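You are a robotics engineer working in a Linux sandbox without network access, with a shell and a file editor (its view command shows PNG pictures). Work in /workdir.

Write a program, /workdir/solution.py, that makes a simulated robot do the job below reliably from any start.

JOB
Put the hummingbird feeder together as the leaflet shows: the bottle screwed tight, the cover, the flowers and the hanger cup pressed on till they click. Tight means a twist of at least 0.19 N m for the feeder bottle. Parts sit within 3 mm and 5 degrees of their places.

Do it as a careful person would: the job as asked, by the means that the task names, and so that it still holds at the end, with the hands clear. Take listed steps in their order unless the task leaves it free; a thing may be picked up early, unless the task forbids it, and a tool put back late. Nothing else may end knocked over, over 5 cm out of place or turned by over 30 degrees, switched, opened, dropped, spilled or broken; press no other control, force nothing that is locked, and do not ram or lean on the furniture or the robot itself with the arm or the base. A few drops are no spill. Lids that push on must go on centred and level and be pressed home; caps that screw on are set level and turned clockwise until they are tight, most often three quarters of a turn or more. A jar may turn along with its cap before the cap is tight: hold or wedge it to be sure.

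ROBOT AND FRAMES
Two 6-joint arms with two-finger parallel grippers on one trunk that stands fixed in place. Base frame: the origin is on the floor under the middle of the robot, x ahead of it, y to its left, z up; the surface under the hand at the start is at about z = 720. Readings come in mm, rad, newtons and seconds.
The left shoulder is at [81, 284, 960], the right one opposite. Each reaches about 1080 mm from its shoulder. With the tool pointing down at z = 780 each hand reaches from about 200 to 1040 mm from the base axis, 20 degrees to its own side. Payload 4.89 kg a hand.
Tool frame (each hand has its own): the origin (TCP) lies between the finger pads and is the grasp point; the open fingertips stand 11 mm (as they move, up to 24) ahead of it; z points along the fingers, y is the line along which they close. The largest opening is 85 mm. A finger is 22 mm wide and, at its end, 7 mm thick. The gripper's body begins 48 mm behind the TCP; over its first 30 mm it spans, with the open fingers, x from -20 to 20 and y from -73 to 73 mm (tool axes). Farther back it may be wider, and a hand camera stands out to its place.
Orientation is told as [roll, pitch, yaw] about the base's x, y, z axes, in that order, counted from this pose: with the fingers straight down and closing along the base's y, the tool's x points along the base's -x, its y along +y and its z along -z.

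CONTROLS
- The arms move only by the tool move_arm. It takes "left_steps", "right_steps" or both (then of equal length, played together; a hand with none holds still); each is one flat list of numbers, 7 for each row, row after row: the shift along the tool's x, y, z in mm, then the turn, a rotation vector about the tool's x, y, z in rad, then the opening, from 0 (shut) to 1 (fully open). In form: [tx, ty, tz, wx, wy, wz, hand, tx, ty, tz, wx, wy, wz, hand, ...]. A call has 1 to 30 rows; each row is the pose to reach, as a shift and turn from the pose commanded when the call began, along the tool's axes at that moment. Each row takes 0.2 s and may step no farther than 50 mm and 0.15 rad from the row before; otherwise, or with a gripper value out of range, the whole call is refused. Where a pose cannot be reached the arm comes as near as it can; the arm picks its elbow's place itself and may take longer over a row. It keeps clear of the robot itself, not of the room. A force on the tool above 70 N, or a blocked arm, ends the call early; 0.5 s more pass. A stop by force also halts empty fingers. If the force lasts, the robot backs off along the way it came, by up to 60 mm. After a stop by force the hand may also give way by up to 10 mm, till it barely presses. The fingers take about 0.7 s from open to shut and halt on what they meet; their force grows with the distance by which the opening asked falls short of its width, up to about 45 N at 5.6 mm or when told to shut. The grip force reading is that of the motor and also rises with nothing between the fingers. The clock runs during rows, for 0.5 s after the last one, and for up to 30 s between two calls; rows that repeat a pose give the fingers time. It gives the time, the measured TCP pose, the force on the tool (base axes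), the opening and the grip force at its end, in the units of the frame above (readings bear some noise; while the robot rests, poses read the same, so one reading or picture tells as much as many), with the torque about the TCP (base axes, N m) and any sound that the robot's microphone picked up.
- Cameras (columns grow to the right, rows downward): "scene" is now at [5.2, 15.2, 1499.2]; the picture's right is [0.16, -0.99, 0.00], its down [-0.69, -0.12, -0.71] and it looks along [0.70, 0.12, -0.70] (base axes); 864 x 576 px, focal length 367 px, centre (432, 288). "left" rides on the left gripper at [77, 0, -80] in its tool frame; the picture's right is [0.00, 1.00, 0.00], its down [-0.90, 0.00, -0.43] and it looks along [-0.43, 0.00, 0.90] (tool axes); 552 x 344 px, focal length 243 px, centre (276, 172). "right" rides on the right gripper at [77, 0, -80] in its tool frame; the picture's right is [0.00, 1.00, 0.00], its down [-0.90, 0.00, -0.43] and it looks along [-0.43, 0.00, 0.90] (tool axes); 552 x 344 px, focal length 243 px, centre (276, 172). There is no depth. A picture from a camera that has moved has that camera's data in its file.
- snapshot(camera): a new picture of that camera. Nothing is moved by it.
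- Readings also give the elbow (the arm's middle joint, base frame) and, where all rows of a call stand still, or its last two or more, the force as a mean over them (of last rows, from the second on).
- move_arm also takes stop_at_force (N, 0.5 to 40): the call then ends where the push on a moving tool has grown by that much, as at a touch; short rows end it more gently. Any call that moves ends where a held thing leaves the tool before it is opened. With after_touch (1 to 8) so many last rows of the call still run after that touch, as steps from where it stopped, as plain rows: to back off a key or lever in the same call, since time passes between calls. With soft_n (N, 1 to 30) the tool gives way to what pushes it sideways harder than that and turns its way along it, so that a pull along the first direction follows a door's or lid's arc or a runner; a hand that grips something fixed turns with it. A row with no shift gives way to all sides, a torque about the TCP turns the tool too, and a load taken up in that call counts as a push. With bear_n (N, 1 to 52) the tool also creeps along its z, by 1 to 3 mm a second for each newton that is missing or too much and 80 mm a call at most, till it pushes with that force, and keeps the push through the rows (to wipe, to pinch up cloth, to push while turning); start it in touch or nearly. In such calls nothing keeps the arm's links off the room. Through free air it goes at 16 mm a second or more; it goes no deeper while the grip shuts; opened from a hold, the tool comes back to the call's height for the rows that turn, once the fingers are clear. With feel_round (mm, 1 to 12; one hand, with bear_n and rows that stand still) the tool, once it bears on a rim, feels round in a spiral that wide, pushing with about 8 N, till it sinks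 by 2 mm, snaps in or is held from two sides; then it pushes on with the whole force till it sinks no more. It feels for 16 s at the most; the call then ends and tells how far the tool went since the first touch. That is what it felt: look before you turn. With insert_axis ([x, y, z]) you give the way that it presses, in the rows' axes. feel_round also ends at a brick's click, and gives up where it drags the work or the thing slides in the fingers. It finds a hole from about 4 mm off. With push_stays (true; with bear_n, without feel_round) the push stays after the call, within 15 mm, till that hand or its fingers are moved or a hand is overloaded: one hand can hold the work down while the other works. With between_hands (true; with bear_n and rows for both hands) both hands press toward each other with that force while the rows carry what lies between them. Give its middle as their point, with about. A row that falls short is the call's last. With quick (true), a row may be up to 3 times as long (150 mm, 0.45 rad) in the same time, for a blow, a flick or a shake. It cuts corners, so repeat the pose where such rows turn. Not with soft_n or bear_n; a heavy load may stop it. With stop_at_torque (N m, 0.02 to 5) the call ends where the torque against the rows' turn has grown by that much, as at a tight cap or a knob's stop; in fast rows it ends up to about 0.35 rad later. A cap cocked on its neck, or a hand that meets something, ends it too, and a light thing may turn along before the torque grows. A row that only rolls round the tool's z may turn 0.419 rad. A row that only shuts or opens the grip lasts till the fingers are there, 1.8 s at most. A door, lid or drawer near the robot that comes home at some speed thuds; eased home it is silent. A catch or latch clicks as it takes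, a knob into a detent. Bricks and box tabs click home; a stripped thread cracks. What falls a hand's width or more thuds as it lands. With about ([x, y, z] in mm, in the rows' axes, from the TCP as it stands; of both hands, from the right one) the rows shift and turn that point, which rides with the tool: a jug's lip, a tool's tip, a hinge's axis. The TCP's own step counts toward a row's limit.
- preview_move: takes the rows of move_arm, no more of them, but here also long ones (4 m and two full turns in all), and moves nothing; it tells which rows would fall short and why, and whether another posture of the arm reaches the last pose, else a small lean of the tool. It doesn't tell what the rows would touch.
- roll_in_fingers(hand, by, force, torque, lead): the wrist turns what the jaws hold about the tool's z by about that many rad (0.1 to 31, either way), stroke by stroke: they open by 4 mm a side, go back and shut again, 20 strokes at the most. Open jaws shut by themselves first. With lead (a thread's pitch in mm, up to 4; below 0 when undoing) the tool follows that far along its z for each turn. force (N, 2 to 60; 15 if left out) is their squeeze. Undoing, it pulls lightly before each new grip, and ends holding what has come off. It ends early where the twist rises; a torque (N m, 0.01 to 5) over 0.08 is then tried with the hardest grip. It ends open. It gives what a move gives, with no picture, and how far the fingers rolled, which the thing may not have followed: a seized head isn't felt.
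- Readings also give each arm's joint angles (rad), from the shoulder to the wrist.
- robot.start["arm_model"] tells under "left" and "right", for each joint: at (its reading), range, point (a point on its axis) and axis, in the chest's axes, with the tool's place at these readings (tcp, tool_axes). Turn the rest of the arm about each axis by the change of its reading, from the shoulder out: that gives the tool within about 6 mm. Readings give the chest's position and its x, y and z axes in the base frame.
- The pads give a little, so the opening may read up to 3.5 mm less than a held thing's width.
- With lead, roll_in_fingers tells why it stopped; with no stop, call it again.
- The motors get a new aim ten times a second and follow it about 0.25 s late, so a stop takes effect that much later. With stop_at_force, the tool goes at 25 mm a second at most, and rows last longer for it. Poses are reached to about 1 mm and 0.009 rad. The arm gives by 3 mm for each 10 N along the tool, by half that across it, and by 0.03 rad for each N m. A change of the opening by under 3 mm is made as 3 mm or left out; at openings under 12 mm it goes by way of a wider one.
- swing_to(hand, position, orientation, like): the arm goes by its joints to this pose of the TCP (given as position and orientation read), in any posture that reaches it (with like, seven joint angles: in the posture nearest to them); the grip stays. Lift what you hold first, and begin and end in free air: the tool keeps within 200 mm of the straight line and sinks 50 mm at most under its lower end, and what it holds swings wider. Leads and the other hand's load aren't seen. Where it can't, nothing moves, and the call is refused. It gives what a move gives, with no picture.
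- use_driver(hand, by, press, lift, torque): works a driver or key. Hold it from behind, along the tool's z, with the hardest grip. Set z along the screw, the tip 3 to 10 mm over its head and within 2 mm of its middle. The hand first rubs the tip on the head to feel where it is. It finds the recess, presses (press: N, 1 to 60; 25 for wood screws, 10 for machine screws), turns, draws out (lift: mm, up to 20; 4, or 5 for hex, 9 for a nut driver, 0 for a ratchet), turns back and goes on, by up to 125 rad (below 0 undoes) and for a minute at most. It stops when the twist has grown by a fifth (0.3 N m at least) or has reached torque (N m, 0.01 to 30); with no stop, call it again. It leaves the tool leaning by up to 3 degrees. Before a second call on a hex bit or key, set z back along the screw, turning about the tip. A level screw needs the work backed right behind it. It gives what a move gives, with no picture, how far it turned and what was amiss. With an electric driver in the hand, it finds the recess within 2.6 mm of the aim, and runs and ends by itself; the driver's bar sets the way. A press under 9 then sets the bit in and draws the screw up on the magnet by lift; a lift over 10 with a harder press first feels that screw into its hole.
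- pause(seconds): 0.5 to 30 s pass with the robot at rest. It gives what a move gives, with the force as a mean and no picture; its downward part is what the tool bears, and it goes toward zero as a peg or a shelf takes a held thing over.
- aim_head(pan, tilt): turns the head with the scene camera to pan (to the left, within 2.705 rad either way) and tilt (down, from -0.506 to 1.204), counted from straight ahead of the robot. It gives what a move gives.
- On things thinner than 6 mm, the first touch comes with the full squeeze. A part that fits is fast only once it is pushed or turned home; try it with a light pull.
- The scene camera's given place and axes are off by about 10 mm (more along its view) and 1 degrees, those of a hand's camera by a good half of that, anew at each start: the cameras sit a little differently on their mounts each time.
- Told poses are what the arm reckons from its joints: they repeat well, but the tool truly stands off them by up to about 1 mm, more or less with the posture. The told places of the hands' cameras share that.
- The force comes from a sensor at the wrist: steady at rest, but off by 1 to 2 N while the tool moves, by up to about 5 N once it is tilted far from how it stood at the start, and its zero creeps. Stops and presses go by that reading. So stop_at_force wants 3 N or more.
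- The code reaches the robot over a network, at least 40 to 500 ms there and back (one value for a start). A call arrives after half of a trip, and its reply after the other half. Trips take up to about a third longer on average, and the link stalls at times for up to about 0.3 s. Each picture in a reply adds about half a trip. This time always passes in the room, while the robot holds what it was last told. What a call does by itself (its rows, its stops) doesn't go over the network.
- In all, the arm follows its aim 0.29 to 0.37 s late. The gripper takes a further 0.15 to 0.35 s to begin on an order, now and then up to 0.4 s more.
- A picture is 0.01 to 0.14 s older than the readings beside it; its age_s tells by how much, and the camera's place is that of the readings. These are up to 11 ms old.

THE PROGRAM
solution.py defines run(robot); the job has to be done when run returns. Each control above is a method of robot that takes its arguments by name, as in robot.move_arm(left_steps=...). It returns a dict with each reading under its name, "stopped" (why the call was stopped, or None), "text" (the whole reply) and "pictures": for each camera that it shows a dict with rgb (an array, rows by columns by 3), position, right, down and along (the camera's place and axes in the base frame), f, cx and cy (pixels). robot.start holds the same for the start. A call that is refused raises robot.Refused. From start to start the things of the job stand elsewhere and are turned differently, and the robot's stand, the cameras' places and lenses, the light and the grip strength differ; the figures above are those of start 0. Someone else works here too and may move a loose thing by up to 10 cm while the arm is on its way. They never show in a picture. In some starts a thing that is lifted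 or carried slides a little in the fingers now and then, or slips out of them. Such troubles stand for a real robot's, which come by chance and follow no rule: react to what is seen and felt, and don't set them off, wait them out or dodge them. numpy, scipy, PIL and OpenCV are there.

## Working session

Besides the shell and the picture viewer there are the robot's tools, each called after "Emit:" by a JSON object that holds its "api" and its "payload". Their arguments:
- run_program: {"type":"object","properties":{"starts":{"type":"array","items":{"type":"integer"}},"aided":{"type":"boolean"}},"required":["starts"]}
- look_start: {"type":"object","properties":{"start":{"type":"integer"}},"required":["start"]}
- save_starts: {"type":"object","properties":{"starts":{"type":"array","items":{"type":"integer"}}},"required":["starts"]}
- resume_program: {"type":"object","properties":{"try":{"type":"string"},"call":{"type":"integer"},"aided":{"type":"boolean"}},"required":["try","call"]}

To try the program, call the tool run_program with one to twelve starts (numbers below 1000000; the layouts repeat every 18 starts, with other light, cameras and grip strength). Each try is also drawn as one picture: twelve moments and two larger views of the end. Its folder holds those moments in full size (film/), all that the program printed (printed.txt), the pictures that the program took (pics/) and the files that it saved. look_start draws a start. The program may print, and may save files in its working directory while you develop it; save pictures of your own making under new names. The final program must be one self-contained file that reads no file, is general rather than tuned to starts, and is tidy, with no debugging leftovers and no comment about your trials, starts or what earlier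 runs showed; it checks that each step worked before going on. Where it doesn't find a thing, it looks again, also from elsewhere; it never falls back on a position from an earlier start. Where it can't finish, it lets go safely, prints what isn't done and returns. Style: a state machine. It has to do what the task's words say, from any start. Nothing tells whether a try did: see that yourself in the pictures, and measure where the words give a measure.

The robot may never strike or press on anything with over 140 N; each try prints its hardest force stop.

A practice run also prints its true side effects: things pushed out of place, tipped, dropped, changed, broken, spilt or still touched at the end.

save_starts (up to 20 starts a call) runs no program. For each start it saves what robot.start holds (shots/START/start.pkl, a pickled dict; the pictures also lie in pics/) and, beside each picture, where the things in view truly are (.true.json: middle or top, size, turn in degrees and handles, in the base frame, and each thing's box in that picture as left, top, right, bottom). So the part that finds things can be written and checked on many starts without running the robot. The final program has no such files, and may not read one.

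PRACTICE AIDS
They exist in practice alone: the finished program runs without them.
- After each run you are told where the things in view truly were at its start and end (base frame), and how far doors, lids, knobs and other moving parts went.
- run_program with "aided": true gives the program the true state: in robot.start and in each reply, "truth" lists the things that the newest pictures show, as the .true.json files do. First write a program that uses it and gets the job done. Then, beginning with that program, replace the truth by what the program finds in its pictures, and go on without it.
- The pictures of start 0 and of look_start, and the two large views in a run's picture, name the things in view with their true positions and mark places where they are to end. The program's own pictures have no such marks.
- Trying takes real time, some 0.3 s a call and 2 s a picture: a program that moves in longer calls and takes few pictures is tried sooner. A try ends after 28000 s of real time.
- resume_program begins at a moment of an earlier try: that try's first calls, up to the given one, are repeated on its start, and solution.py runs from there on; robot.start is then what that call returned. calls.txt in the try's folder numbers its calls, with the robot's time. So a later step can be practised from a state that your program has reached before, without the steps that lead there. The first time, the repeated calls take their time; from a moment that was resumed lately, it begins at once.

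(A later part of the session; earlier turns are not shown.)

```bash
cd /workdir && sed -n 380,744p dev/f_job.py
```

```text
        stray, self.stray = self.stray, None
        shape, near = stray.shape, level(stray.middle) + (TABLE + 25) * Z
        arm = min(self.arms, key=lambda arm: (not arm.calibrated, length(near - arm.base)))
        views = []
        for side in (0, 90, 175, -90):
            pose = viewpoint(arm, near, 330, self.room(arm), side=side * DEG, leans=(15, 5, 25, -5, 35, -15, 45))
            if pose is not None:
                self.travel(arm, pose)
                view = self.without_known(arm.look())
                self.track_feeder(view)
                views.append(self.without_mounted(view, shape))
        seats = [self.feeder.pose @ Pose(place + 2 * Z) for place in self.openings(shape)]
        for thing in detect_strays(views, shape, near, seats)[:shape.count - self.count(shape)]:
            others = sorted((other for other in self.things if other.shape is shape),
                            key=lambda other: length(other.middle - thing.middle))
            none_missing = len(others) + self.count(shape) == shape.count
            if others and (none_missing or length(others[0].middle - thing.middle) < 30):
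                self.things.remove(others[0])
            self.things.append(thing)
        return self.choose

    def choose(self):
        """Decides on the next step in the leaflet's order, and on the part and the hand for it.

        If no hand gets at the part, another one that lies too close to it is set aside first.
        """
        if self.feeder is None:
            return self.survey
        if self.count(BOTTLE) and not self.tight:
            return self.screw
        shape = self.next_shape()
        if shape is None:
            return self.inspect
        parts = [thing for thing in self.things + [self.feeder] if thing.shape is shape]
        if not parts:
            raise Setback(f"no {shape.name} is to be seen", Thing(shape, self.feeder.pose))
        neighbours = [thing for thing in self.things if thing.shape in FITTINGS and thing.shape is not shape
                      and thing.distance(np.array([part.middle for part in parts])).min() < 25 + shape.radius]
        plans = self.plans_for(parts) or self.plans_for(neighbours)
        if not plans:
            raise Setback(f"no hand can take the {shape.name}", parts[0])
        _, self.part, self.arm, self.grasp = min(plans, key=lambda plan: plan[0])
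        self.park(self.other(self.arm))
        return self.approach

    def approach(self):
        """Brings the hand over the part and looks again, till what it sees bears out the grasp."""
        arm = self.arm
        for _ in range(4):
            arm.opening = max(self.grasp.opening, 62)
            self.travel(arm, self.grasp.standoff)
            before = self.part.middle
            if not self.look_for_part(arm, 130):
                arm.opening = FULL_GAP
                self.travel(arm, viewpoint(arm, level(before) + TABLE * Z, 380, self.room(arm)))
                if not self.look_for_part(arm, 200):
                    raise Setback(f"the {self.part.shape.name} is not where it was", self.part)
                return self.choose
            self.grasp = self.plan_grasp(arm, turning=6)
            if self.grasp is None:
                return self.choose
            if length(self.grasp.standoff.p - arm.pose.p) < 25 and arm.pose.angle_to(self.grasp.pose) < 0.3:
                return self.pick
        raise Setback(f"the {self.part.shape.name} does not stay in place", self.part)

    def reach_down(self, arm):
        """Takes the open fingers from the standoff round the part. Tells whether it shows there."""
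        grasp, part = self.grasp, self.part
        arm.move(grasp.standoff.toward(grasp.pose, 0.3))
        for _ in range(2):
            if not arm.feel(grasp.pose, 7) or length(arm.pose.p - grasp.pose.p) < 1.5:
                fit = self.refit(arm.look(), part.pose)
                return fit.seen < 0.15 or (fit.support > 0.3 and length(fit.pose.p - part.pose.p) < 6)
        raise Setback(f"the fingers met something on the way to the {part.shape.name}", part)

    def pick(self):
        """Grips the part."""
        arm, grasp, part = self.arm, self.grasp, self.part
        arm.opening = grasp.opening
        arm.move(grasp.standoff)
        if not self.reach_down(arm):
            before = part.middle
            arm.move(grasp.standoff)
            if not self.look_for_part(arm, 130) or length(part.middle - before) > 3:
                return self.approach
            self.reach_down(arm)
        arm.set_gap(0)
        if not grasp.spans(arm.gap):
            arm.set_gap(grasp.opening)
            raise Setback(f"the {part.shape.name} is not between the fingers", part)
        pose = arm.pose.inverse() @ part.pose
        off_centre = (grasp.pose.inverse() @ part.pose).p[1] - pose.p[1]
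        arm.load = Thing(part.shape, pose.shifted(off_centre * Y))
        self.things = [thing for thing in self.things if thing is not part]
        return self.press_home if self.is_in_opening(part) else self.lift

    def lift(self):
        """Lifts the part, and measures how it is held."""
        arm = self.arm
        arm.move(raised(arm, arm.pose, arm.pose.p[2] + 12))
        arm.move(self.grasp.standoff)
        if self.part is self.feeder:
            return self.lay_down
        self.look_at_load(arm, just_gripped=True)
        return self.mount if self.grasp.direct else self.lay_down

    def lay_down(self):
        """Puts the held thing on a free place: the dish for the work, a part for a better grasp."""
        arm = self.arm
        shape, gap = arm.load.shape, self.grasp.opening
        pose = self.laying(arm, arm.load, gap)[1]
        if pose is None:
            raise Setback(f"there is no place for the {shape.name}")
        tool = pose @ arm.load.pose.inverse()
        self.travel(arm, tool.shifted(35 * Z), self.part)
        arm.feel(tool.shifted((-3 if shape is DISH else -0.5) * Z), 5)
        thing = Thing(shape, on_table(shape, arm.held.middle, pose.R))
        self.let_go(arm, gap)
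        if shape is DISH:
            self.feeder, self.dish_placed = thing, True
        else:
            self.things.append(thing)
        return self.choose

    def line_up(self, arm, tool_at):
        """Brings the held part just over its opening, by what the hand camera shows of both."""
        shape, fitting = arm.load.shape, FITTINGS[arm.load.shape]

        def above(height):
            if self.room(arm, self.part).along(arm, [tool_at(fitting.seated + 3)], arm.gap) < 0:
                raise Setback(f"the {shape.name} can't be put on as it is held now")
            return tool_at(fitting.missed + height)

        for _ in range(3):
            self.watch_feeder(arm, lambda: tool_at(fitting.missed + 24))
            self.travel(arm, above(10))
            if self.track_feeder(self.look_at_load(arm), 3.0 if shape is FLOWER else 0.3) is not False:
                return arm.move(above(4))
        raise Setback(f"the {shape.name} could not be lined up")

    def push_in(self, arm, tool_at):
        """Lowers the held part and presses it home. Tells whether it went in."""
        shape, fitting, clicks = arm.load.shape, FITTINGS[arm.load.shape], self.link.clicks

        def height():
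            return arm.held.pose.p[2] - TABLE

        for force in (4, 7):
            if height() > fitting.entered + 1.5 and not arm.feel(tool_at(fitting.entered - 8), force, 2.0):
                return self.link.clicks > clicks
        forces = [10] * int(height() > fitting.entered + 1.5 or shape is BOTTLE) + list(fitting.forces)
        for force in forces:
            if self.link.clicks == clicks and (force == 10 or fitting.seated - 5 < height() < fitting.entered + 5):
                arm.press(force)
        arm.press(2, 6)
        if self.link.clicks > clicks or (shape is BOTTLE and abs(height() - fitting.seated) < 4):
            return True
        sight = unit(arm.held.pose.p - (arm.pose @ arm.mount).p)
        if shape is FLOWER and abs(height() - fitting.missed) < 6 and sight[2] < -0.6:
            touching = arm.held.pose.shifted(sight * (fitting.missed - height()) / sight[2])
            arm.load = Thing(shape, arm.pose.inverse() @ touching)
        return False

    def mount(self):
        """Brings the held part into its opening and presses it till it clicks."""
        arm = self.arm
        shape, fitting = arm.load.shape, FITTINGS[arm.load.shape]
        pose = self.mounting(arm, arm.load, self.grasp.width + 8, turning=0.5)[1]
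        if pose is None:
            raise Setback(f"the {shape.name} can't be brought to its place from this grasp")
        place, tool = self.nearest_opening(shape, pose.p), pose @ arm.load.pose.inverse()
        for dx, dy in NUDGES:
            nudge = fitting.play * turn(bearing(tool.y) * Z) @ (dy, dx, 0)

            def tool_at(height):
                upright = turn_onto(tool.R @ arm.load.pose.z, Z) @ tool.R
                if shape is COVER:
                    twist = bearing(self.feeder.pose.x) + HOLE_TO_SPOKE - bearing(upright @ arm.load.pose.x)
                    upright = turn(wrapped(twist, PATTERN_PERIOD) * Z) @ upright
                foot = self.feeder.pose.outer(level(place) + height * Z) + nudge
                return Pose(foot - upright @ arm.load.pose.p, upright)

            self.line_up(arm, tool_at)
            if self.push_in(arm, tool_at):
                return self.release
            arm.move(tool_at(fitting.missed + 12))
        raise Setback(f"the {shape.name} did not go in")

    def press_home(self):
        """Presses on a part that was found in its opening: if it had caught, it would lift the feeder."""
        arm, clicks = self.arm, self.link.clicks
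        fitting = FITTINGS[arm.load.shape]
        for force in fitting.forces:
            if self.link.clicks == clicks:
                arm.press(force)
        arm.press(2, 6)
        if self.link.clicks > clicks or abs(arm.held.pose.p[2] - TABLE - fitting.seated) < 2:
            return self.release
        return self.lift

    def release(self):
        """Notes the held part as fitted, and lets go of it."""
        arm = self.arm
        shape, R = arm.load.shape, turn(bearing(arm.held.pose.x) * Z)
        place = self.nearest_opening(shape, arm.held.pose.p)
        if shape is COVER:
            self.feeder.pose = Pose(self.feeder.pose.p, R)
        self.mounted.append(Thing(shape, Pose(place, self.feeder.pose.R.T @ R)))
        self.setbacks = 0
        print(f"the {shape.name} is {'in the collar' if shape is BOTTLE else 'pressed home'}")
        self.let_go(arm, self.grasp.width + (10 if shape is FLOWER else 18))
        return self.choose

    def over_bottle(self, arm, height, wrist):
        """The hand pointing down over the bottle, with its last joint at this angle (clockwise less)."""
        joints = arm.solve(Pose(self.feeder.pose.p + height * Z, DOWN))
        if joints is None:
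            return None
        return arm.chain(np.append(joints[:5], wrist * arm.side))[0]

    def measure_bottle(self, arm):
        """Looks down on the standing bottle and takes its height."""
        bottle = next(thing for thing in self.mounted if thing.shape is BOTTLE)
        arm.opening = FULL_GAP
        for wrist in (0.0, 1.5, -1.5):
            self.travel(arm, self.over_bottle(arm, BOTTLE_START + BOTTLE_TOP + 60, wrist))
            view = arm.look()
            if self.track_feeder(view):
                fits = [fit_outline(view, BOTTLE, self.feeder.pose @ Pose(z * Z), freedom([X, Y, 5 * Z]))
                        for z in (BOTTLE_SEAT, BOTTLE_START, COVER_SEAT + COLLAR_TOP)]
                fit = max(fits, key=lambda fit: fit.support)
                if fit.support > 0.45:
                    bottle.pose = Pose((fit.pose.p[2] - TABLE) * Z)
                    return bottle.pose.p[2]
            else:
                self.spot_feeder(view)
        self.mounted.remove(bottle)
        self.tight = False
        raise Setback("the bottle does not stand in the collar")

    def holding_pose(self, holder, turner):
        """The pose in which shut fingertips press on the cover between two flowers."""
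        sweep = [turner.solve(self.over_bottle(turner, BOTTLE_SEAT + TURNING_GRIP, wrist))
                 for wrist in np.linspace(-2.4, 2.4, 9)]
        room = Room(self.room(holder).things, np.vstack([turner.balls(joints, 72) for joints in sweep]))
        options = []
        for k, lean, aside in product(range(4), (40, 34, 46), (0, -15, 15)):
            outward = heading(bearing(self.feeder.pose.x) + (45 + 90 * k) * DEG)
            R = axes_from(-turn(aside * DEG * Z) @ outward * np.sin(lean * DEG) - Z * np.cos(lean * DEG), -Z)
            pose = Pose(self.feeder.pose.p + 51 * outward + (COVER_SEAT + PLATE_TOP) * Z - R @ (11, 0, 24), R)
            clear = room.along(holder, [pose.shifted(12 * Z), pose.shifted(25 * Z - 50 * pose.z)], 0)
            if clear > 3:
                options.append((holder.strain(holder.solve(pose.shifted(12 * Z))) + 40 / clear + abs(aside) / 5
                                + abs(lean - 40) / 5, pose))
        return min(options, key=lambda option: option[0], default=(np.inf, None))

    def screw(self):
        """One hand holds the cover down while the other turns the bottle till the twist says tight."""
        pairs = [(turner, self.other(turner)) for turner in self.arms
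                 if self.over_bottle(turner, BOTTLE_START + BOTTLE_TOP + 60, 0) is not None]
        if not pairs:
            raise Setback("no hand reaches over the bottle")
        turner, holder = min(pairs, key=lambda pair: self.holding_pose(pair[1], pair[0])[0] + (pair[0] is not self.arm))
        self.park(holder)
        height = self.measure_bottle(turner)
        pose = self.holding_pose(holder, turner)[1]
        if pose is None:
            raise Setback("no hand can hold the cover")
        holder.opening = 0
        self.travel(holder, pose.shifted(25 * Z - 50 * pose.z))
        holder.move(pose.shifted(10 * Z))
        holder.feel(pose.shifted(-6 * Z), 5, 2.0)
        if abs(holder.pose.p[2] - pose.p[2]) > 4:
            raise Setback("the holding hand did not meet the cover")
        holder.press(18, push_stays=True)
        self.track_feeder(turner.look())
        torque, turned = self.turn_bottle(turner, height)
        turner.move(turner.pose.shifted(90 * Z))
        holder.move(pose.shifted(10 * Z))
        holder.move(pose.shifted(25 * Z - 50 * pose.z))
        self.park(holder)
        height = self.measure_bottle(turner)
        print(f"the bottle took {turned / 2 / np.pi:.1f} turns and {torque:.2f} N m; "
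              f"it stands {height - BOTTLE_SEAT:+.1f} mm off its seat")
        if torque < TIGHT_TORQUE or height > BOTTLE_SEAT + 3:
            raise Setback("the bottle is not tight")
        self.tight, self.arm = True, turner
        next(thing for thing in self.mounted if thing.shape is BOTTLE).pose = Pose(BOTTLE_SEAT * Z)
        return self.choose

    def turn_bottle(self, arm, height):
        """Turns clockwise, stroke by stroke, going down with the thread. Gives the last twist and the angle."""
        def screwed(angle):
            sink = min(THREAD_PITCH * angle / 2 / np.pi, max(height - BOTTLE_SEAT + 1, 0))
            return arm.pose.turned(turn(-angle * Z), arm.pose.p).shifted(-sink * Z)

        def wrist():
            return arm.joints[5] * arm.side

        turned, twist = 0.0, 0.0
        arm.opening = 72
        arm.follow(swing(arm, arm.pose, self.over_bottle(arm, arm.pose.p[2] - TABLE, WRIST_WOUND), True))
        if arm.feel(self.over_bottle(arm, height + TURNING_GRIP, WRIST_WOUND), 8):
            raise Setback("the fingers met the bottle's top")
        while turned < 28:
            zero = arm.reading("torque")[2]
            arm.set_gap(0)
            if abs(arm.gap - 54) > 6:
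                raise Setback("the bottle is not between the fingers")
            begin, sunk = wrist(), arm.pose.p[2]
            stiff = twist > 0.1 or arm.play([screwed(angle) for angle in np.arange(1, 31) * 0.14], stop_at_torque=0.1)
            twist = 0.0
            while stiff and twist < TIGHT_TORQUE and wrist() > -2.6:
                arm.play([screwed(0.1 if twist < 0.1 else 0.04 if twist < 0.26 else 0.015)] * 3)
                twist = arm.reading("torque")[2] - zero
            turned += begin - wrist()
            height -= sunk - arm.pose.p[2]
            arm.set_gap(72)
            if twist >= TIGHT_TORQUE:
                break
            arm.follow(swing(arm, arm.pose, self.over_bottle(arm, height + TURNING_GRIP, WRIST_WOUND), True))
        return twist, turned

    def inspect(self):
        """A last look at the feeder from two sides: the flowers and the cup have to show at their places."""
        arm, views = self.arm, []
        arm.opening = FULL_GAP
        for side in (-50, 50):
            self.travel(arm, viewpoint(arm, self.feeder.pose.p + 110 * Z, 330, self.room(arm), side=side * DEG,
                                       leans=(20, 10, 30, 0, -10)))
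            views.append(arm.look())
            if self.track_feeder(views[-1]) is False:
                self.spot_feeder(views[-1])
        for part, thing in list(zip(self.mounted, self.assembly()[1:])):
            if part.shape in (FLOWER, CUP) and all(overlaps(view, part.shape, [thing.pose], 3)[0][0] < 0.4
                                                   for view in views):
                self.mounted.remove(part)
                raise Setback(f"the {part.shape.name} is not at its place", thing)
        return self.finish

    def recover(self):
        """After a setback: frees the hands, and looks at everything anew."""
        for arm in self.arms:
            if arm.load:
                self.lay_down()
            else:
                self.draw_back(arm)
        return self.survey

    def finish(self):
        """Puts down what is still held, takes the hands away, and tells what is not done."""
        for arm in self.arms:
            try:
                if arm.load:
                    self.put_away(arm)
                elif self.unfinished():
                    self.draw_back(arm)
                self.park(arm)
            except Exception as trouble:
                print(f"finish: {trouble}")
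        print("not done: " + "; ".join(self.unfinished()) if self.unfinished() else "the feeder is put together")


def run(robot):
    Job(robot).run()
```

```bash
cd /workdir && cat dev/sim.py; cat /tmp/ed.py; cat dev/build.sh; cat /tmp/tr; cat dev/harness.py
```

```text
"""Offline planning test: kinematics only, vision replaced by the known layout."""
import os; os.environ['OMP_NUM_THREADS']='1'; os.environ['OPENBLAS_NUM_THREADS']='1'
exec(open('/tmp/ld.py').read())
import json, io, contextlib, copy
cv2.setNumThreads(1)
START=pickle.load(open('/workdir/shots/0/start.pkl','rb'))
class Refused(Exception): pass
class Fake:
    Refused=Refused
    def __init__(s): s.start=copy.copy(START); s.rows=0
    def rep(s,**k): return dict(text='',stopped=None,**k)
    def pause(s,**k): return s.rep()
    def aim_head(s,**k): return s.rep()
    def move_arm(s,**a):
        arm=s.job.arms['right_steps' in a]; rows=np.reshape(a[arm.name+'_steps'],(-1,7)); assert len(rows)<=30
        prev=Pose(); p0=arm.pose
        for r in rows:
            q=Pose(r[:3],turn(r[3:6])); roll=abs((prev.inverse()@q).z[2])>0.99999
            if length(q.p-prev.p)>50 or q.angle_to(prev)>(0.419 if roll else 0.15): raise Refused('step too long')
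            prev=q
        s.rows+=len(rows); p=p0@prev
        global JOINT_LOW,JOINT_HIGH
        lo,hi=JOINT_LOW,JOINT_HIGH; JOINT_LOW,JOINT_HIGH=lo-.25,hi+.3
        j=arm.solve(p); JOINT_LOW,JOINT_HIGH=lo,hi
        if j is None: return dict(s.rep(),stopped='unreachable')
        gap=rows[-1,6]*85
        if gap==0 and s.job.grasp and s.job.state=='pick' or arm.load and gap==0: gap=s.job.grasp.width
        n=arm.name
        return s.rep(**{n+'_position':p.p,n+'_orientation':Rotation.from_matrix(p.R@DOWN).as_euler('xyz'),n+'_finger_gap':gap,n+'_joint angles':np.insert(j,2,0)})
BLANK=dict(START['pictures']['left']); _V=View(BLANK,told(BLANK))
def look(arm):
    v=object.__new__(View); v.__dict__=dict(_V.__dict__,camera=arm.pose@arm.mount)
    return v.without([arm.pose.outer(s) for s in finger_solids(arm.gap)],3)
Arm.look=look
def feel(arm,goal,force,step=5):
    arm.move(goal.shifted(6*Z) if force==5 and step==2 else goal); return False
Arm.feel=feel
class SimJob(Job):
    def survey(s):
        for arm in s.arms: s.park(arm); arm.calibrated=True; arm.set_gap(85)
        if s.feeder is None:
            s.feeder=s.layout[0]; s.things=s.layout[1:]; s.dish_placed=is_good_place(s.feeder.pose.p,s.things)
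        else: s.setbacks=99
        return s.choose
    def look_for_part(s,arm,reach): return True
    def refit(s,view,pose): return Fit(pose,1,1,0)
    def look_at_load(s,arm,just_gripped=False): return arm.look().without(solids_of(arm.held),3)
    def track_feeder(s,view,slack=8):
        v=s.without_mounted(view,BOTTLE,CUP); seen=v.shows(v.project(s.feeder.pose.outer(np.vstack([circle(RING_RADIUS,RING_Z),circle(58,26)])))).mean()
        if slack==8 and s.state=='mount': s.seen.append((s.arm.load.shape.name[0:2],round(seen,2)))
        return True if seen>.17 or s.tight else None
    def spot_feeder(s,view): return True
    def push_in(s,arm,tool_at): arm.move(tool_at(FITTINGS[arm.load.shape].seated)); return True
    def measure_bottle(s,arm):
        arm.opening=85; s.travel(arm,s.over_bottle(arm,BOTTLE_START+BOTTLE_TOP+60,0)); return BOTTLE_SEAT
    def turn_bottle(s,arm,h):
        arm.opening=72; arm.move(s.over_bottle(arm,h+124,0)); return .35,18
    def inspect(s):
        s.done=True
        global overlaps
        o=overlaps; overlaps=lambda *a:[(1,None)]
        try: return Job.inspect(s)
        finally: overlaps=o
    def lay_down(s):
        n=s.arm.load.shape; s.lays.append(n.name[:2]); r=Job.lay_down(s)
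        if n is FLOWER:
            t=s.things[-1]; t.pose=resting(FLOWER,t.middle,62.5 if t.tilt>.3 else 0,bearing(t.pose.z)/DEG)
        return r
for _n in ('survey','choose','approach','pick','lift','release','lay_down','mount','screw','inspect','recover','finish'):
    def _w(n,f):
        def g(s): s.state=n; s.log.append(n); return f(s)
        g.__name__=n; return g
    setattr(SimJob,_n,_w(_n,getattr(SimJob,_n)))
def layout(n):
    T=json.load(open(glob.glob(f'/workdir/shots/{n}/pics/*scene*.true.json')[0]))
    if isinstance(T,dict): T=T.get('things',T)
    out=[]
    for t in T:
        sh=NAMES.get(t['name'])
        if sh is None or sh is LEAFLET: continue
        tilt=t['tilt']; yaw=t['yaw']+({BOTTLE:-90,CUP:-90,FLOWER:90}.get(sh,0) if tilt%180 else 0)
        th=Thing(sh,resting(sh,np.array(t['centre']),tilt,yaw)); th.pose=th.pose.shifted(level(t['centre']-ctr(th))); out.append(th)
    if not any(t.shape is CUP for t in out): out.append(Thing(CUP,resting(CUP,np.array([640,600,0.]),92,30)))
    out.append(Thing(LEAFLET,resting(LEAFLET,np.array([1110,480,0.]),30,0)))
    return sorted(out,key=lambda t:t.shape is not DISH)
def rand_layout(seed):
    g=np.random.default_rng(seed); U=g.uniform; out=[Thing(LEAFLET,resting(LEAFLET,np.array([U(1030,1190),U(330,600),0.]),30,U(-10,10)))]
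    rx,ry=U(665,825),U(-215,-15)
    out.append(Thing(RACK,resting(RACK,np.array([rx,ry,0]),0,-90))); out.append(Thing(BLOCK,resting(BLOCK,np.array([rx+135,ry+45,0]),0,0)))
    for sh,xs,ys in [(DISH,(600,950),(0,330)),(COVER,(560,980),(230,600)),(BOTTLE,(680,1060),(-340,420)),(CUP,(540,920),(150,620))]+[(FLOWER,(520,1040),(-340,400))]*4:
        while True:
            tilt={BOTTLE:90,CUP:g.choice([92]*7+[0,56,128]),FLOWER:g.choice([0]*7+[62.5,62.5,180])}.get(sh,0)
            p=np.array([U(*xs),U(*ys),0])
            if g.random()<.15: p+=U(30,100)*heading(U(0,7))
            t=Thing(sh,resting(sh,p,tilt,U(0,360))); pts=load_balls(t)[:,:3]
            if all(o.distance(pts).min()>(20 if o.shape is LEAFLET else 4) and t.distance(o.middle[None])>0 for o in out) and p[0]>500: break
        out.append(t)
    return sorted(out,key=lambda t:t.shape is not DISH)
def sim(things):
    f=Fake(); j=SimJob(f); f.job=j; j.layout=things; j.log=[]; j.seen=[]; j.lays=[]; j.done=False
    buf=io.StringIO(); t=time.process_time()
    with contextlib.redirect_stdout(buf): j.run()
    bad=[l for l in buf.getvalue().split('\n') if ':' in l and 'not done' not in l]
    j.text=f"{'ok ' if j.done and not bad else 'BAD'} cpu{time.process_time()-t:.0f} rows{f.rows} at{j.feeder.pose.p[:2].round().astype(int)} lays:{','.join(j.lays)} low:{[x for x in j.seen if x[1]<.3]} {bad[:1] or ''}"
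    if bad and j.part: j.text+=f' part {j.part.shape.name} {j.part.middle.round()} tilt{j.part.tilt/DEG:.0f} dir{bearing(j.part.pose.z)/DEG:.0f}'
    j.text=j.text.replace('np.float64','')
    return j
def one(n): return f'{n} '+sim(layout(n) if n<18 else rand_layout(n)).text
if __name__=='__main__':
    if len(sys.argv)>2: exec(sys.argv[2])
    import multiprocessing as mp
    with mp.Pool(2) as P:
        for r in P.imap(one,eval(sys.argv[1])): print(r,flush=True)
def sub(path,*pairs):
    path='/workdir/dev/'+path; s=open(path).read()
    for a,b in zip(pairs[::2],pairs[1::2]):
        assert s.count(a)==1,(s.count(a),a)
        s=s.replace(a,b)
    open(path,'w').write(s)
def between(path,a,b,new):
    path='/workdir/dev/'+path; s=open(path).read(); i=s.index(a); j=s.index(b,i+1) if b else len(s)
    open(path,'w').write(s[:i]+new+s[j:])
#!/bin/bash
# build.sh [dev [inject]]  -> solution.py
cd /workdir; cat dev/[a-f]_*.py > solution.py
[ "$1" = dev ] && cat dev/harness.py >> solution.py
[ -n "$2" ] && cat dev/$2.py >> solution.py
python3 -c "import ast;ast.parse(open('solution.py').read())" && wc -l solution.py
#!/bin/bash
# tr RUN [from-regex]: condensed trace
grep -hv "^[0-9]* t[0-9.]* move_arm [a-z]* n[0-9]* {} .*gap[0-9.]*  $" /workdir/runs/$1*/trace.txt | sed -e 's/stopped in row/STOP/; s/(\(left\|right\) hand): the force on the tool changed[a-z ,.]*//; s/move_arm //; s/stop_at_force/saf/; s/^   # //; s/dish with cover/base/; s/  */ /g' | sed -n "${2:-1},${3:-\$}p" | cut -c1-170


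# ==== dev harness
import pickle as _pk, time as _time, traceback as _tb
_LOG=[]; _run=run; _T={}
_NAMES={'feeder dish':'dish','feeder cover':'cover','feeder flower':'flower','feeder bottle':'bottle','hanger cup':'cup'}
_call=Link.call
def _logged(self,control,**a):
    rep=_call(self,control,**a)
    _T['n']=_T.get('n',0)+1
    extra=[l for l in rep['text'].split('\n') if l.strip() and not l.startswith(('clock','left_','right_','chest','head','left joints','right joints','stopped in'))]
    if control=='snapshot':
        _T['truth']=rep.get('truth')
        _LOG.append(dict(n=_T['n'],cam=a['camera'],pic=rep['pictures'][a['camera']],truth=rep.get('truth'),tag=_T.get('state'),
            read={k:v for k,v in self.readings.items() if k.startswith(('left_','right_'))},notes=[]))
    else:
        h='left' if 'left_steps' in a else 'right'
        r=self.readings
        opts={k:v for k,v in a.items() if not k.endswith('steps') and k!='insert_axis'}
        _F.write(f"{_T['n']} t{r['clock']} {control} {h} n{len(a.get(h+'_steps',[]))//7} {opts} p{r[h+'_position']} F{r[h+'_contact_force']} Tz{r[h+'_torque'][2]} gap{r[h+'_finger_gap']} {(rep['stopped'] or '')[:70]} {extra or ''}\n"); _F.flush()
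    return rep
Link.call=_logged
def _dbg(*a):
    _F.write('   # '+' '.join(str(x) for x in a)+'\n'); _F.flush()
def _cmp(t):
    n=t.shape.name
    c=t.pose.p+t.pose.z*{'dish':13,'cover':16.5,'flower':12,'bottle':80,'cup':29.5,'flower block':9,'bottle block':12,'dish with cover':35.8}.get(t.shape.name,0)
    s=f"{t.shape.name} {c.round(0)} tilt{t.tilt/DEG:.1f} s{t.score:.2f}"
    T=[T for T in _T.get('truth') or [] if _NAMES.get(T['name'],T['name'])==n]
    if T:
        T=min(T,key=lambda T:length(c-T['centre'])); s+=f" ERR{(c-T['centre']).round(1)} truetilt{T['tilt']}"
    if _LOG: _LOG[-1]['notes'].append((t.shape.name,t.pose.p,t.pose.R))
    return s
_detect=detect
def detect(view,shapes,area=TABLE_AREA):
    r=_detect(view,shapes,area)
    if _T.get('state')!='survey':
        _LOG[-1]['camera']=(view.camera.p,view.camera.R)
        for t in r: _dbg('pic',len(_LOG)-1,'det',_cmp(t))
    return r
_strays=detect_strays
def detect_strays(views,shape,near,guesses):
    r=_strays(views,shape,near,guesses)
    _T['truth']=[T for e in _LOG[-len(views):] for T in e['truth'] or []] if views else []
    _LOG[-1]['search']=dict(shape=shape.name,near=near,guesses=[(g.p,g.R) for g in guesses],views=[(v.camera.p,v.camera.R,v.hidden>0.5,v.wood) for v in views])
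    for t in r: _dbg('pic',len(_LOG)-1,'stray',_cmp(t),'propped' if t.propped else '')
    seen={(tuple(T['centre']),T['tilt']) for T in _T['truth'] if _NAMES.get(T['name'])==shape.name}
    _dbg('true',shape.name,sorted(seen)[:6],len(views),'views')
    return r
_fit_held=fit_held
def fit_held(view,shape,tool,expected,*a,**k):
    f=_fit_held(view,shape,tool,expected,*a,**k); _LOG[-1]['camera']=(view.camera.p,view.camera.R)
    _LOG[-1]['expected']=(shape.name,expected.p,expected.R)
    _dbg('pic',len(_LOG)-1,'held',_cmp(Thing(shape,f.pose,f.support)),f'seen{f.seen:.2f} surp{f.surprise:.1f} dfoot',((f.pose.p-expected.p)@tool.R).round(1),'dang',round(angle_between(f.pose.z,expected.z)/DEG,1),'foot',f.pose.p.round(1))
    _T['foot']=(f.pose.p,tool,shape)
    return f
def _wrap(name):
    f=getattr(Job,name)
    def g(self,*a,**k):
        _T['state']=name; _dbg('STATE',name,f'cpu{_time.process_time():.0f}')
        try: r=f(self,*a,**k)
        except Setback: raise
        except Exception: print('BUG',_tb.format_exc()[-500:]); raise
        if name=='survey':
            _T['truth']=[T for e in _LOG for T in e['truth'] or []]
            for t in self.things: _dbg('map',_cmp(t))
            for arm in self.arms: _dbg('mount',arm.name,arm.mount.p.round(2),turn_vector(arm.mount.R).round(4))
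        return r
    g.__name__=name
    setattr(Job,name,g)
for _n in Job.STATES if hasattr(Job,'STATES') else ('survey','search','choose','approach','pick','lift','press_home','lay_down','mount','screw','inspect','recover','finish'):
    if hasattr(Job,_n): _wrap(_n)
def _off(job):
    if not _T.get('foot'): return ''
    p,tool,shape=_T.pop('foot'); hs=job.feeder.pose.outer(np.array(HOLE_PLACES if shape is FLOWER else [0*X]))
    d=min((level(p-h) for h in hs),key=length); a=unit(level(tool.x))
    return f'off x{d@a:.2f} y{d@np.cross(Z,a):.2f} z{p[2]-TABLE:.1f}'
_see=Job.track_feeder
def _track(self,view,*a,**k):
    r=_see(self,view,*a,**k); _LOG[-1]['camera']=(view.camera.p,view.camera.R)
    _dbg('pic',len(_LOG)-1,'feeder',r,_cmp(self.feeder),f'yaw{bearing(self.feeder.pose.x)/DEG:.1f}',_off(self)); return r
Job.track_feeder=_track
def run(robot):
    global _F
    _F=open('trace.txt','w')
    import builtins; _p=builtins.print
    globals()['print']=lambda *a:(_p(*a),_dbg('PRINT',*a))
    try: _run(robot)
    except Exception: _p(_tb.format_exc()[-900:]); _dbg(_tb.format_exc())
    finally: _pk.dump(_LOG,open('log.pkl','wb'))
```

```bash
cd /workdir && grep -n "slipped\|left the tool" runs/029_start2012/trace.txt | cut -c1-260; awk '$1>=244 && $1<=262 && $1 ~ /^[0-9]+$/' runs/029_start2012/trace.txt | cut -c1-220 | head -5; grep -n "STATE pick" runs/029_start2012/trace.txt | tail -2
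```

```text
90:77 t221.0 move_arm left n12 {} p[633.5, 203.0, 835.5] F[-0.2, 1.1, 0.7] Tz0.05 gap0.0 stopped in row 6 (left hand): the held thing left the tool; the comman 
92:   # PRINT lay_down: the dish has slipped out of the fingers
390:325 t729.1 move_arm left n25 {} p[651.6, 313.0, 925.8] F[0.8, -0.2, 0.1] Tz-0.02 gap7.1 stopped in row 14 (left hand): the held thing left the tool; the comma ['heard: thud']
392:   # PRINT mount: the cup has slipped out of the fingers
244 t532.5 move_arm left n3 {} p[610.8, 424.6, 760.9] F[1.4, -1.2, -0.6] Tz0.08 gap55.3  
245 t533.9 move_arm left n4 {} p[581.1, 410.2, 826.2] F[1.4, -1.1, -0.3] Tz0.09 gap55.3  
248 t540.7 move_arm left n29 {} p[544.9, 107.2, 940.6] F[1.4, -0.9, -0.3] Tz0.0 gap55.3  
250 t544.0 move_arm left n12 {} p[697.0, 203.4, 893.5] F[0.7, -1.0, -0.1] Tz0.06 gap55.3  
252 t545.4 move_arm left n3 {} p[695.6, 205.3, 888.0] F[1.2, -1.1, 0.2] Tz0.04 gap55.3  
294:   # STATE pick cpu78
380:   # STATE pick cpu79
```

```bash
cd /workdir && grep -H "left the tool" runs/0[2]*/trace.txt | cut -c1-250
```

```text
runs/021_start13/trace.txt:151 t350.3 move_arm left n1 {} p[775.7, -150.2, 748.3] F[2.2, 1.4, -0.3] Tz-0.18 gap0.0 stopped in row 1 (left hand): the held thing left the tool; the comman 
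runs/021_start14/trace.txt:116 t277.3 move_arm right n4 {} p[810.4, -210.2, 835.5] F[0.2, 1.1, 0.4] Tz-0.05 gap0.0 stopped in row 4 (right hand): the held thing left the tool; the comma 
runs/021_start14/trace.txt:   # PRINT pick: the right arm fell short (stopped in row 4 (right hand): the held thing left the tool; the commanded pose is now the measured one)
runs/021_start14/trace.txt:330 t801.7 move_arm left n30 {} p[680.4, 262.6, 814.4] F[0.8, 0.6, 0.2] Tz-0.01 gap4.1 stopped in row 30 (left hand): the held thing left the tool; the comma 
runs/021_start14/trace.txt:   # PRINT recover: the left arm fell short (stopped in row 30 (left hand): the held thing left the tool; the commanded pose is now the measured one)
runs/021_start8/trace.txt:38 t109.1 move_arm left n4 {} p[673.1, 249.9, 818.0] F[0.3, 0.2, -0.4] Tz-0.01 gap0.0 stopped in row 3 (left hand): the held thing left the tool; the comman 
runs/021_start8/trace.txt:   # PRINT recover: the left arm fell short (stopped in row 3 (left hand): the held thing left the tool; the commanded pose is now the measured one)
runs/022_start30/trace.txt:40 t132.9 move_arm left n14 {} p[598.5, 28.1, 793.1] F[-1.1, -0.9, 0.0] Tz0.06 gap0.0 stopped in row 14 (left hand): the held thing left the tool; the comma 
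runs/022_start46/trace.txt:169 t389.6 move_arm left n13 {} p[740.6, 339.9, 786.4] F[0.7, 0.4, -0.2] Tz0.05 gap0.0 stopped in row 13 (left hand): the held thing left the tool; the comma 
runs/023_start37/trace.txt:53 t156.9 move_arm left n4 {} p[946.6, 282.1, 836.6] F[-0.2, -1.1, -0.4] Tz0.02 gap30.8 stopped in row 4 (left hand): the held thing left the tool; the comman 
runs/024_start37/trace.txt:39 t131.0 move_arm left n4 {} p[720.8, 368.3, 835.7] F[-0.7, -0.6, -0.2] Tz-0.02 gap0.0 stopped in row 4 (left hand): the held thing left the tool; the comman 
runs/024_start41/trace.txt:194 t488.6 move_arm right n4 {} p[591.6, -28.9, 872.6] F[-0.3, -0.4, 0.8] Tz-0.03 gap0.0 stopped in row 4 (right hand): the held thing left the tool; the comma 
runs/025_start47/trace.txt:267 t679.4 move_arm left n13 {} p[711.2, 370.5, 852.3] F[-0.8, 0.1, 0.3] Tz0.03 gap0.0 stopped in row 9 (left hand): the held thing left the tool; the comman ['heard: thud']
runs/026_start54/trace.txt:166 t384.1 move_arm left n4 {} p[631.0, 168.1, 826.1] F[-0.4, -0.6, -1.6] Tz0.08 gap42.8 stopped in row 4 (left hand): the held thing left the tool; the comman 
runs/026_start67/trace.txt:39 t128.9 move_arm left n4 {} p[906.8, 167.4, 834.7] F[-0.2, 0.7, -0.2] Tz-0.04 gap0.0 stopped in row 4 (left hand): the held thing left the tool; the comman 
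runs/026_start67/trace.txt:80 t237.9 move_arm left n4 {} p[901.7, 173.7, 835.6] F[-0.6, 0.8, 0.0] Tz-0.05 gap0.0 stopped in row 4 (left hand): the held thing left the tool; the comman 
runs/027_start71/trace.txt:53 t158.5 move_arm left n4 {} p[759.3, 415.8, 837.2] F[0.3, -0.3, -0.3] Tz-0.02 gap28.0 stopped in row 4 (left hand): the held thing left the tool; the comman 
runs/027_start71/trace.txt:302 t710.5 move_arm left n22 {} p[719.7, 462.1, 867.1] F[0.4, 0.0, -1.3] Tz0.04 gap0.0 stopped in row 7 (left hand): the held thing left the tool; the comman 
runs/029_start2009/trace.txt:76 t201.7 move_arm right n4 {} p[706.2, -113.5, 836.1] F[0.8, 0.1, 0.4] Tz-0.01 gap0.0 stopped in row 4 (right hand): the held thing left the tool; the comma 
runs/029_start2012/trace.txt:77 t221.0 move_arm left n12 {} p[633.5, 203.0, 835.5] F[-0.2, 1.1, 0.7] Tz0.05 gap0.0 stopped in row 6 (left hand): the held thing left the tool; the comman 
runs/029_start2012/trace.txt:325 t729.1 move_arm left n25 {} p[651.6, 313.0, 925.8] F[0.8, -0.2, 0.1] Tz-0.02 gap7.1 stopped in row 14 (left hand): the held thing left the tool; the comma ['heard: thud']
```

```bash
cd /workdir && sed -n 372,420p runs/029_start2012/trace.txt | cut -c1-230; cat runs/029_start2012/printed.txt | head -30; ls runs/029_start2012 runs/029_start2012/film
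```

```text
311 t706.9 move_arm right n26 {} p[451.8, -600.1, 1082.1] F[-1.1, -0.1, -0.1] Tz0.0 gap0.0  
312 t709.5 move_arm left n8 {} p[697.0, 203.8, 983.2] F[0.8, 0.4, 0.0] Tz-0.02 gap85.2  
   # pic 77 feeder True dish [698. 203. 733.] tilt0.0 s0.84 ERR[-0.  -0.1  0. ] truetilt0 yaw17.2 
   # PRINT the bottle took 3.0 turns and 0.44 N m; it stands -0.7 mm off its seat
   # STATE choose cpu79
   # STATE approach cpu79
314 t714.8 move_arm left n20 {} p[866.7, 484.0, 827.7] F[0.3, 0.0, 0.4] Tz0.0 gap63.9  
   # pic 78 det cup [863. 457. 744.] tilt92.0 s0.84 ERR[0.4 0.4 0.1] truetilt92
   # STATE pick cpu79
316 t716.4 move_arm left n3 {} p[865.6, 483.7, 826.5] F[0.5, 0.0, 0.4] Tz-0.02 gap63.9  
317 t717.7 move_arm left n3 {} p[865.4, 474.8, 803.5] F[0.1, 0.7, 0.5] Tz0.0 gap63.9  
318 t721.0 move_arm left n13 {'stop_at_force': 7} p[863.4, 456.7, 748.6] F[0.3, 0.6, 0.3] Tz0.01 gap63.9  
320 t722.9 move_arm left n1 {} p[863.5, 455.7, 748.9] F[0.2, 0.3, 0.3] Tz-0.01 gap47.6  
   # STATE lift cpu79
321 t724.2 move_arm left n3 {} p[863.2, 456.8, 760.6] F[0.3, 0.6, -0.1] Tz-0.03 gap47.6  
322 t725.6 move_arm left n4 {} p[864.8, 483.1, 827.4] F[0.8, 0.4, -0.4] Tz-0.07 gap47.6  
   # pic 80 held cup [865. 483. 822.] tilt92.7 s0.98 ERR[-0.   0.3 -0. ] truetilt92 seen0.65 surp1.4 dfoot [ 0.8 -0.1  1.3] dang 0.3 foot [862.4 453.9 823.4]
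   # STATE mount cpu79
325 t729.1 move_arm left n25 {} p[651.6, 313.0, 925.8] F[0.8, -0.2, 0.1] Tz-0.02 gap7.1 stopped in row 14 (left hand): the held thing left the tool; the comma ['heard: thud']
326 t730.5 pause right n0 {'seconds': 0.8} p[451.8, -600.1, 1082.1] F[-0.6, 0.2, 0.0] Tz0.01 gap0.0  ['heard: thud']
   # PRINT mount: the cup has slipped out of the fingers
   # STATE recover cpu80
327 t731.3 move_arm left n1 {} p[651.5, 312.9, 926.0] F[0.6, -0.3, 0.4] Tz0.0 gap0.0  ['heard: thud']
328 t732.8 move_arm left n4 {} p[641.5, 315.4, 985.8] F[0.9, -0.7, 0.2] Tz-0.03 gap0.0  
   # STATE survey cpu80
329 t736.4 move_arm left n15 {} p[449.9, 599.4, 1080.6] F[0.7, -0.1, 0.1] Tz-0.03 gap0.0  
330 t737.5 aim_head right n0 {'pan': 0.1, 'tilt': 0.8} p[451.8, -600.2, 1082.1] F[-0.7, 0.0, -0.4] Tz0.01 gap0.0  
332 t739.6 move_arm left n1 {} p[449.9, 599.5, 1080.6] F[0.7, 0.1, 0.1] Tz-0.03 gap85.2  
333 t742.9 move_arm left n13 {} p[642.4, 422.9, 1074.3] F[0.7, 0.7, 0.4] Tz-0.02 gap85.2  
335 t746.0 move_arm left n12 {} p[872.2, 422.4, 1074.8] F[0.8, 0.6, 1.0] Tz0.01 gap85.2  
337 t750.7 move_arm left n20 {} p[851.0, 272.7, 1074.8] F[0.8, 1.1, 0.6] Tz-0.02 gap85.2  
339 t757.4 move_arm left n30 {} p[787.7, 188.8, 1075.2] F[0.7, 0.4, 0.5] Tz0.0 gap85.2  
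340 t760.5 move_arm left n12 {} p[768.5, 164.0, 1074.9] F[0.8, 0.6, 0.9] Tz0.02 gap85.2  
342 t764.8 move_arm left n18 {} p[774.9, 192.4, 1075.1] F[0.4, -0.1, 0.9] Tz-0.01 gap85.2  
344 t769.5 move_arm left n20 {} p[450.7, 600.8, 1080.6] F[0.8, 0.1, 0.7] Tz-0.02 gap85.2  
345 t772.0 move_arm right n1 {} p[451.7, -600.2, 1082.1] F[-0.5, 0.3, -0.1] Tz0.0 gap84.8  
346 t775.8 move_arm right n16 {} p[643.3, -254.4, 1061.2] F[-0.8, 0.1, -0.7] Tz0.01 gap84.8  
348 t778.9 move_arm right n12 {} p[873.2, -251.6, 1061.5] F[-0.5, -0.2, -0.6] Tz0.0 gap84.8  
350 t781.8 move_arm right n11 {} p[816.7, -82.5, 1061.7] F[-0.7, -0.2, -0.4] Tz0.02 gap84.8  
352 t788.5 move_arm right n30 {} p[762.8, 23.1, 1061.9] F[-0.7, -0.3, 0.1] Tz0.01 gap84.8  
353 t790.0 move_arm right n4 {} p[763.2, 23.3, 1061.4] F[-0.6, -0.2, 0.0] Tz0.0 gap84.8  
355 t794.3 move_arm right n18 {} p[766.7, -16.5, 1061.7] F[-1.0, 0.2, -0.1] Tz0.01 gap84.8  
357 t799.6 move_arm right n23 {} p[449.2, -599.7, 1079.3] F[-0.7, 0.2, -0.1] Tz0.0 gap84.8  
   # map leaflet [1065.  496.  720.] tilt30.0 s0.53 ERR[ -92.     2.8 -133. ] truetilt0
   # map flower block [775. -15. 729.] tilt0.0 s0.88 ERR[-0.  -0.3  0. ] truetilt0
   # map bottle block [911.  31. 732.] tilt0.0 s0.88 ERR[1.1 1.3 0. ] truetilt0
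   # mount left [ 74.62  -4.63 -69.15] [-0.3458 -0.3406  1.5419]
   # mount right [ 79.42  -0.32 -80.84] [-0.3603 -0.3487  1.5414]
   # STATE search cpu82
pick: the fingers met something on the way to the dish
lay_down: the dish has slipped out of the fingers
the cover is pressed home
the flower is pressed home
the flower is pressed home
the flower is pressed home
the flower is pressed home
the bottle is in the collar
the bottle took 3.0 turns and 0.44 N m; it stands -0.7 mm off its seat
mount: the cup has slipped out of the fingers
choose: no cup is to be seen
choose: no cup is to be seen
choose: no cup is to be seen
choose: no cup is to be seen
choose: no cup is to be seen
choose: no cup is to be seen
choose: no cup is to be seen
not done: the hanger cup is not on
runs/029_start2012:
calls.txt
film
film.png
log.pkl
pics
printed.txt
solution.py
trace.txt

runs/029_start2012/film:
00_0s.png
01_37s.png
02_129s.png
03_174s.png
04_273s.png
05_379s.png
06_584s.png
07_779s.png
08_926s.png
09_1078s.png
10_1277s.png
11_1401s.png
```

```bash
cd /workdir && grep -n "TABLE_AREA\|^TABLE" dev/[a-c]_*.py | head; cat dev/a_geo.py | sed -n 1,106p; cat /tmp/ld.py | head -30
```

```text
dev/a_geo.py:20:TABLE = 720.0
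dev/a_geo.py:21:TABLE_AREA = ((400.0, 1220.0), (-470.0, 740.0))
dev/c_vision.py:381:def detect(view, shapes, area=TABLE_AREA):
"""Puts the hummingbird feeder together: cover, four flowers, bottle, hanger cup.

The program is a state machine (class Job). Parts are found by fitting their outlines to the
pictures of the hand cameras, whose mounts are calibrated at the start. Every grasp and every
move is chosen among candidates that the arm reaches with room to spare. Units: mm, rad, N.
"""
from dataclasses import dataclass, field, replace
from functools import lru_cache, reduce
from itertools import combinations, product

import cv2
import numpy as np
from scipy.optimize import least_squares
from scipy.spatial.transform import Rotation

# ------------------------------------------------------------------------------------ geometry

X, Y, Z = np.eye(3)
DEG = np.pi / 180
TABLE = 720.0
TABLE_AREA = ((400.0, 1220.0), (-470.0, 740.0))
DOWN = np.diag([-1.0, 1.0, -1.0])


def length(v):
    return np.sqrt(np.einsum("...i,...i", v, v))


def unit(v):
    return v / (length(v)[..., None] + 1e-12)


def level(v):
    return v * (1.0, 1.0, 0.0)


def heading(angle):
    return np.array([np.cos(angle), np.sin(angle), 0.0])


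def bearing(v):
    return np.arctan2(v[1], v[0])


def wrapped(angle, period=2 * np.pi):
    return (angle + period / 2) % period - period / 2


def angle_between(u, v):
    return np.arctan2(length(np.cross(u, v)), u @ v)


def turn(vector):
    """Rotation matrix of a rotation vector."""
    return cv2.Rodrigues(np.asarray(vector, float))[0]


def turn_vector(matrix):
    return Rotation.from_matrix(matrix).as_rotvec()


def turn_onto(u, v):
    """The smallest rotation that takes direction u to direction v."""
    return turn(unit(np.cross(u, v)) * angle_between(u, v))


def axes_from(z, x):
    """Axes with this z, and with x as near to the given one as can be."""
    z = unit(z)
    x = unit(x - z * (x @ z))
    return np.stack([x, np.cross(z, x), z], axis=1)


class Pose:
    """A place p with axes R."""

    def __init__(self, p=(0.0, 0.0, 0.0), R=np.eye(3)):
        self.p, self.R = np.array(p, float), R
        self.x, self.y, self.z = R.T

    def __matmul__(self, other):
        return Pose(self.outer(other.p), self.R @ other.R)

    def inverse(self):
        return Pose(-self.p @ self.R, self.R.T)

    def outer(self, points):
        return points @ self.R.T + self.p

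    def inner(self, points):
        return (points - self.p) @ self.R

    def shifted(self, by):
        return Pose(self.p + by, self.R)

    def turned(self, matrix, about):
        return Pose(about + matrix @ (self.p - about), matrix @ self.R)

    def angle_to(self, other):
        return np.arccos(np.clip((np.sum(self.R * other.R) - 1) / 2, -1, 1))

    def toward(self, other, share):
        return Pose(self.p + share * (other.p - self.p),
                    self.R @ turn(share * turn_vector(self.R.T @ other.R)))


import pickle,sys,time
sys.path.insert(0,'/tmp')
from sheet import sheet
import glob
for f in sorted(glob.glob('/workdir/dev/[a-f]_*.py')): exec(compile(open(f).read(),f,'exec'))
def told(pic):
    A=np.stack([pic['right'],pic['down'],pic['along']],1); u,_,vt=np.linalg.svd(A); return Pose(pic['position'],u@vt)
NAMES={'feeder dish':DISH,'feeder cover':COVER,'feeder flower':FLOWER,'feeder bottle':BOTTLE,'hanger cup':CUP,'flower block':RACK,'bottle block':BLOCK,'leaflet':LEAFLET}
def drawn(view,things,s=1,hid=True):
    im=cv2.resize(view.rgb.astype('u1'),None,fx=s,fy=s,interpolation=cv2.INTER_CUBIC)
    if hid:
        cs,_=cv2.findContours(cv2.resize(view.hidden,None,fx=s,fy=s).astype('u1'),cv2.RETR_LIST,cv2.CHAIN_APPROX_NONE); cv2.drawContours(im,cs,-1,(255,0,255),1)
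    for t in things:
        for sol in [t.shape.solids]+[[h] for h in t.shape.holes]:
            o,n=outline(view,sol,t.pose)
            for p in (view.project(t.pose.outer(o))+.5)*s-.5: cv2.circle(im,tuple(np.round(p).astype(int).clip(-999,9999)),0,(0,255,255),-1)
        cv2.putText(im,f'{t.shape.name[:3]}{t.score:.2f}',tuple((view.project(t.middle)*s+8).astype(int)),0,.35,(0,0,255),1)
    return im
def ctr(t):
    return t.pose.p+t.pose.z*{'dish':13,'cover':16.5,'flower':12,'bottle':80,'cup':29.5,'flower block':9,'bottle block':12}.get(t.shape.name,0)
def toolof(e,h=None):
    h=h or e['cam']; r=e['read']
    return Pose(r[h+'_position'],Rotation.from_euler('xyz',r[h+'_orientation']).as_matrix()@DOWN)
def load(run): return pickle.load(open(glob.glob(f'/workdir/runs/{run}*/log.pkl')[0],'rb'))
SH={s.name:s for s in (DISH,COVER,FLOWER,BOTTLE,CUP,RACK,BLOCK,LEAFLET)}
def show(e,s=1,box=None):
    v=View(e['pic'],Pose(*e['camera']) if 'camera' in e else told(e['pic']),[0,0,0])
    im=drawn(v,[Thing(SH[n],Pose(p,R)) for n,p,R in e['notes']] if 'camera' in e else [],s)
    if box: x,y,w,h=box; im=im[y*s:(y+h)*s,x*s:(x+w)*s]
    return im
```

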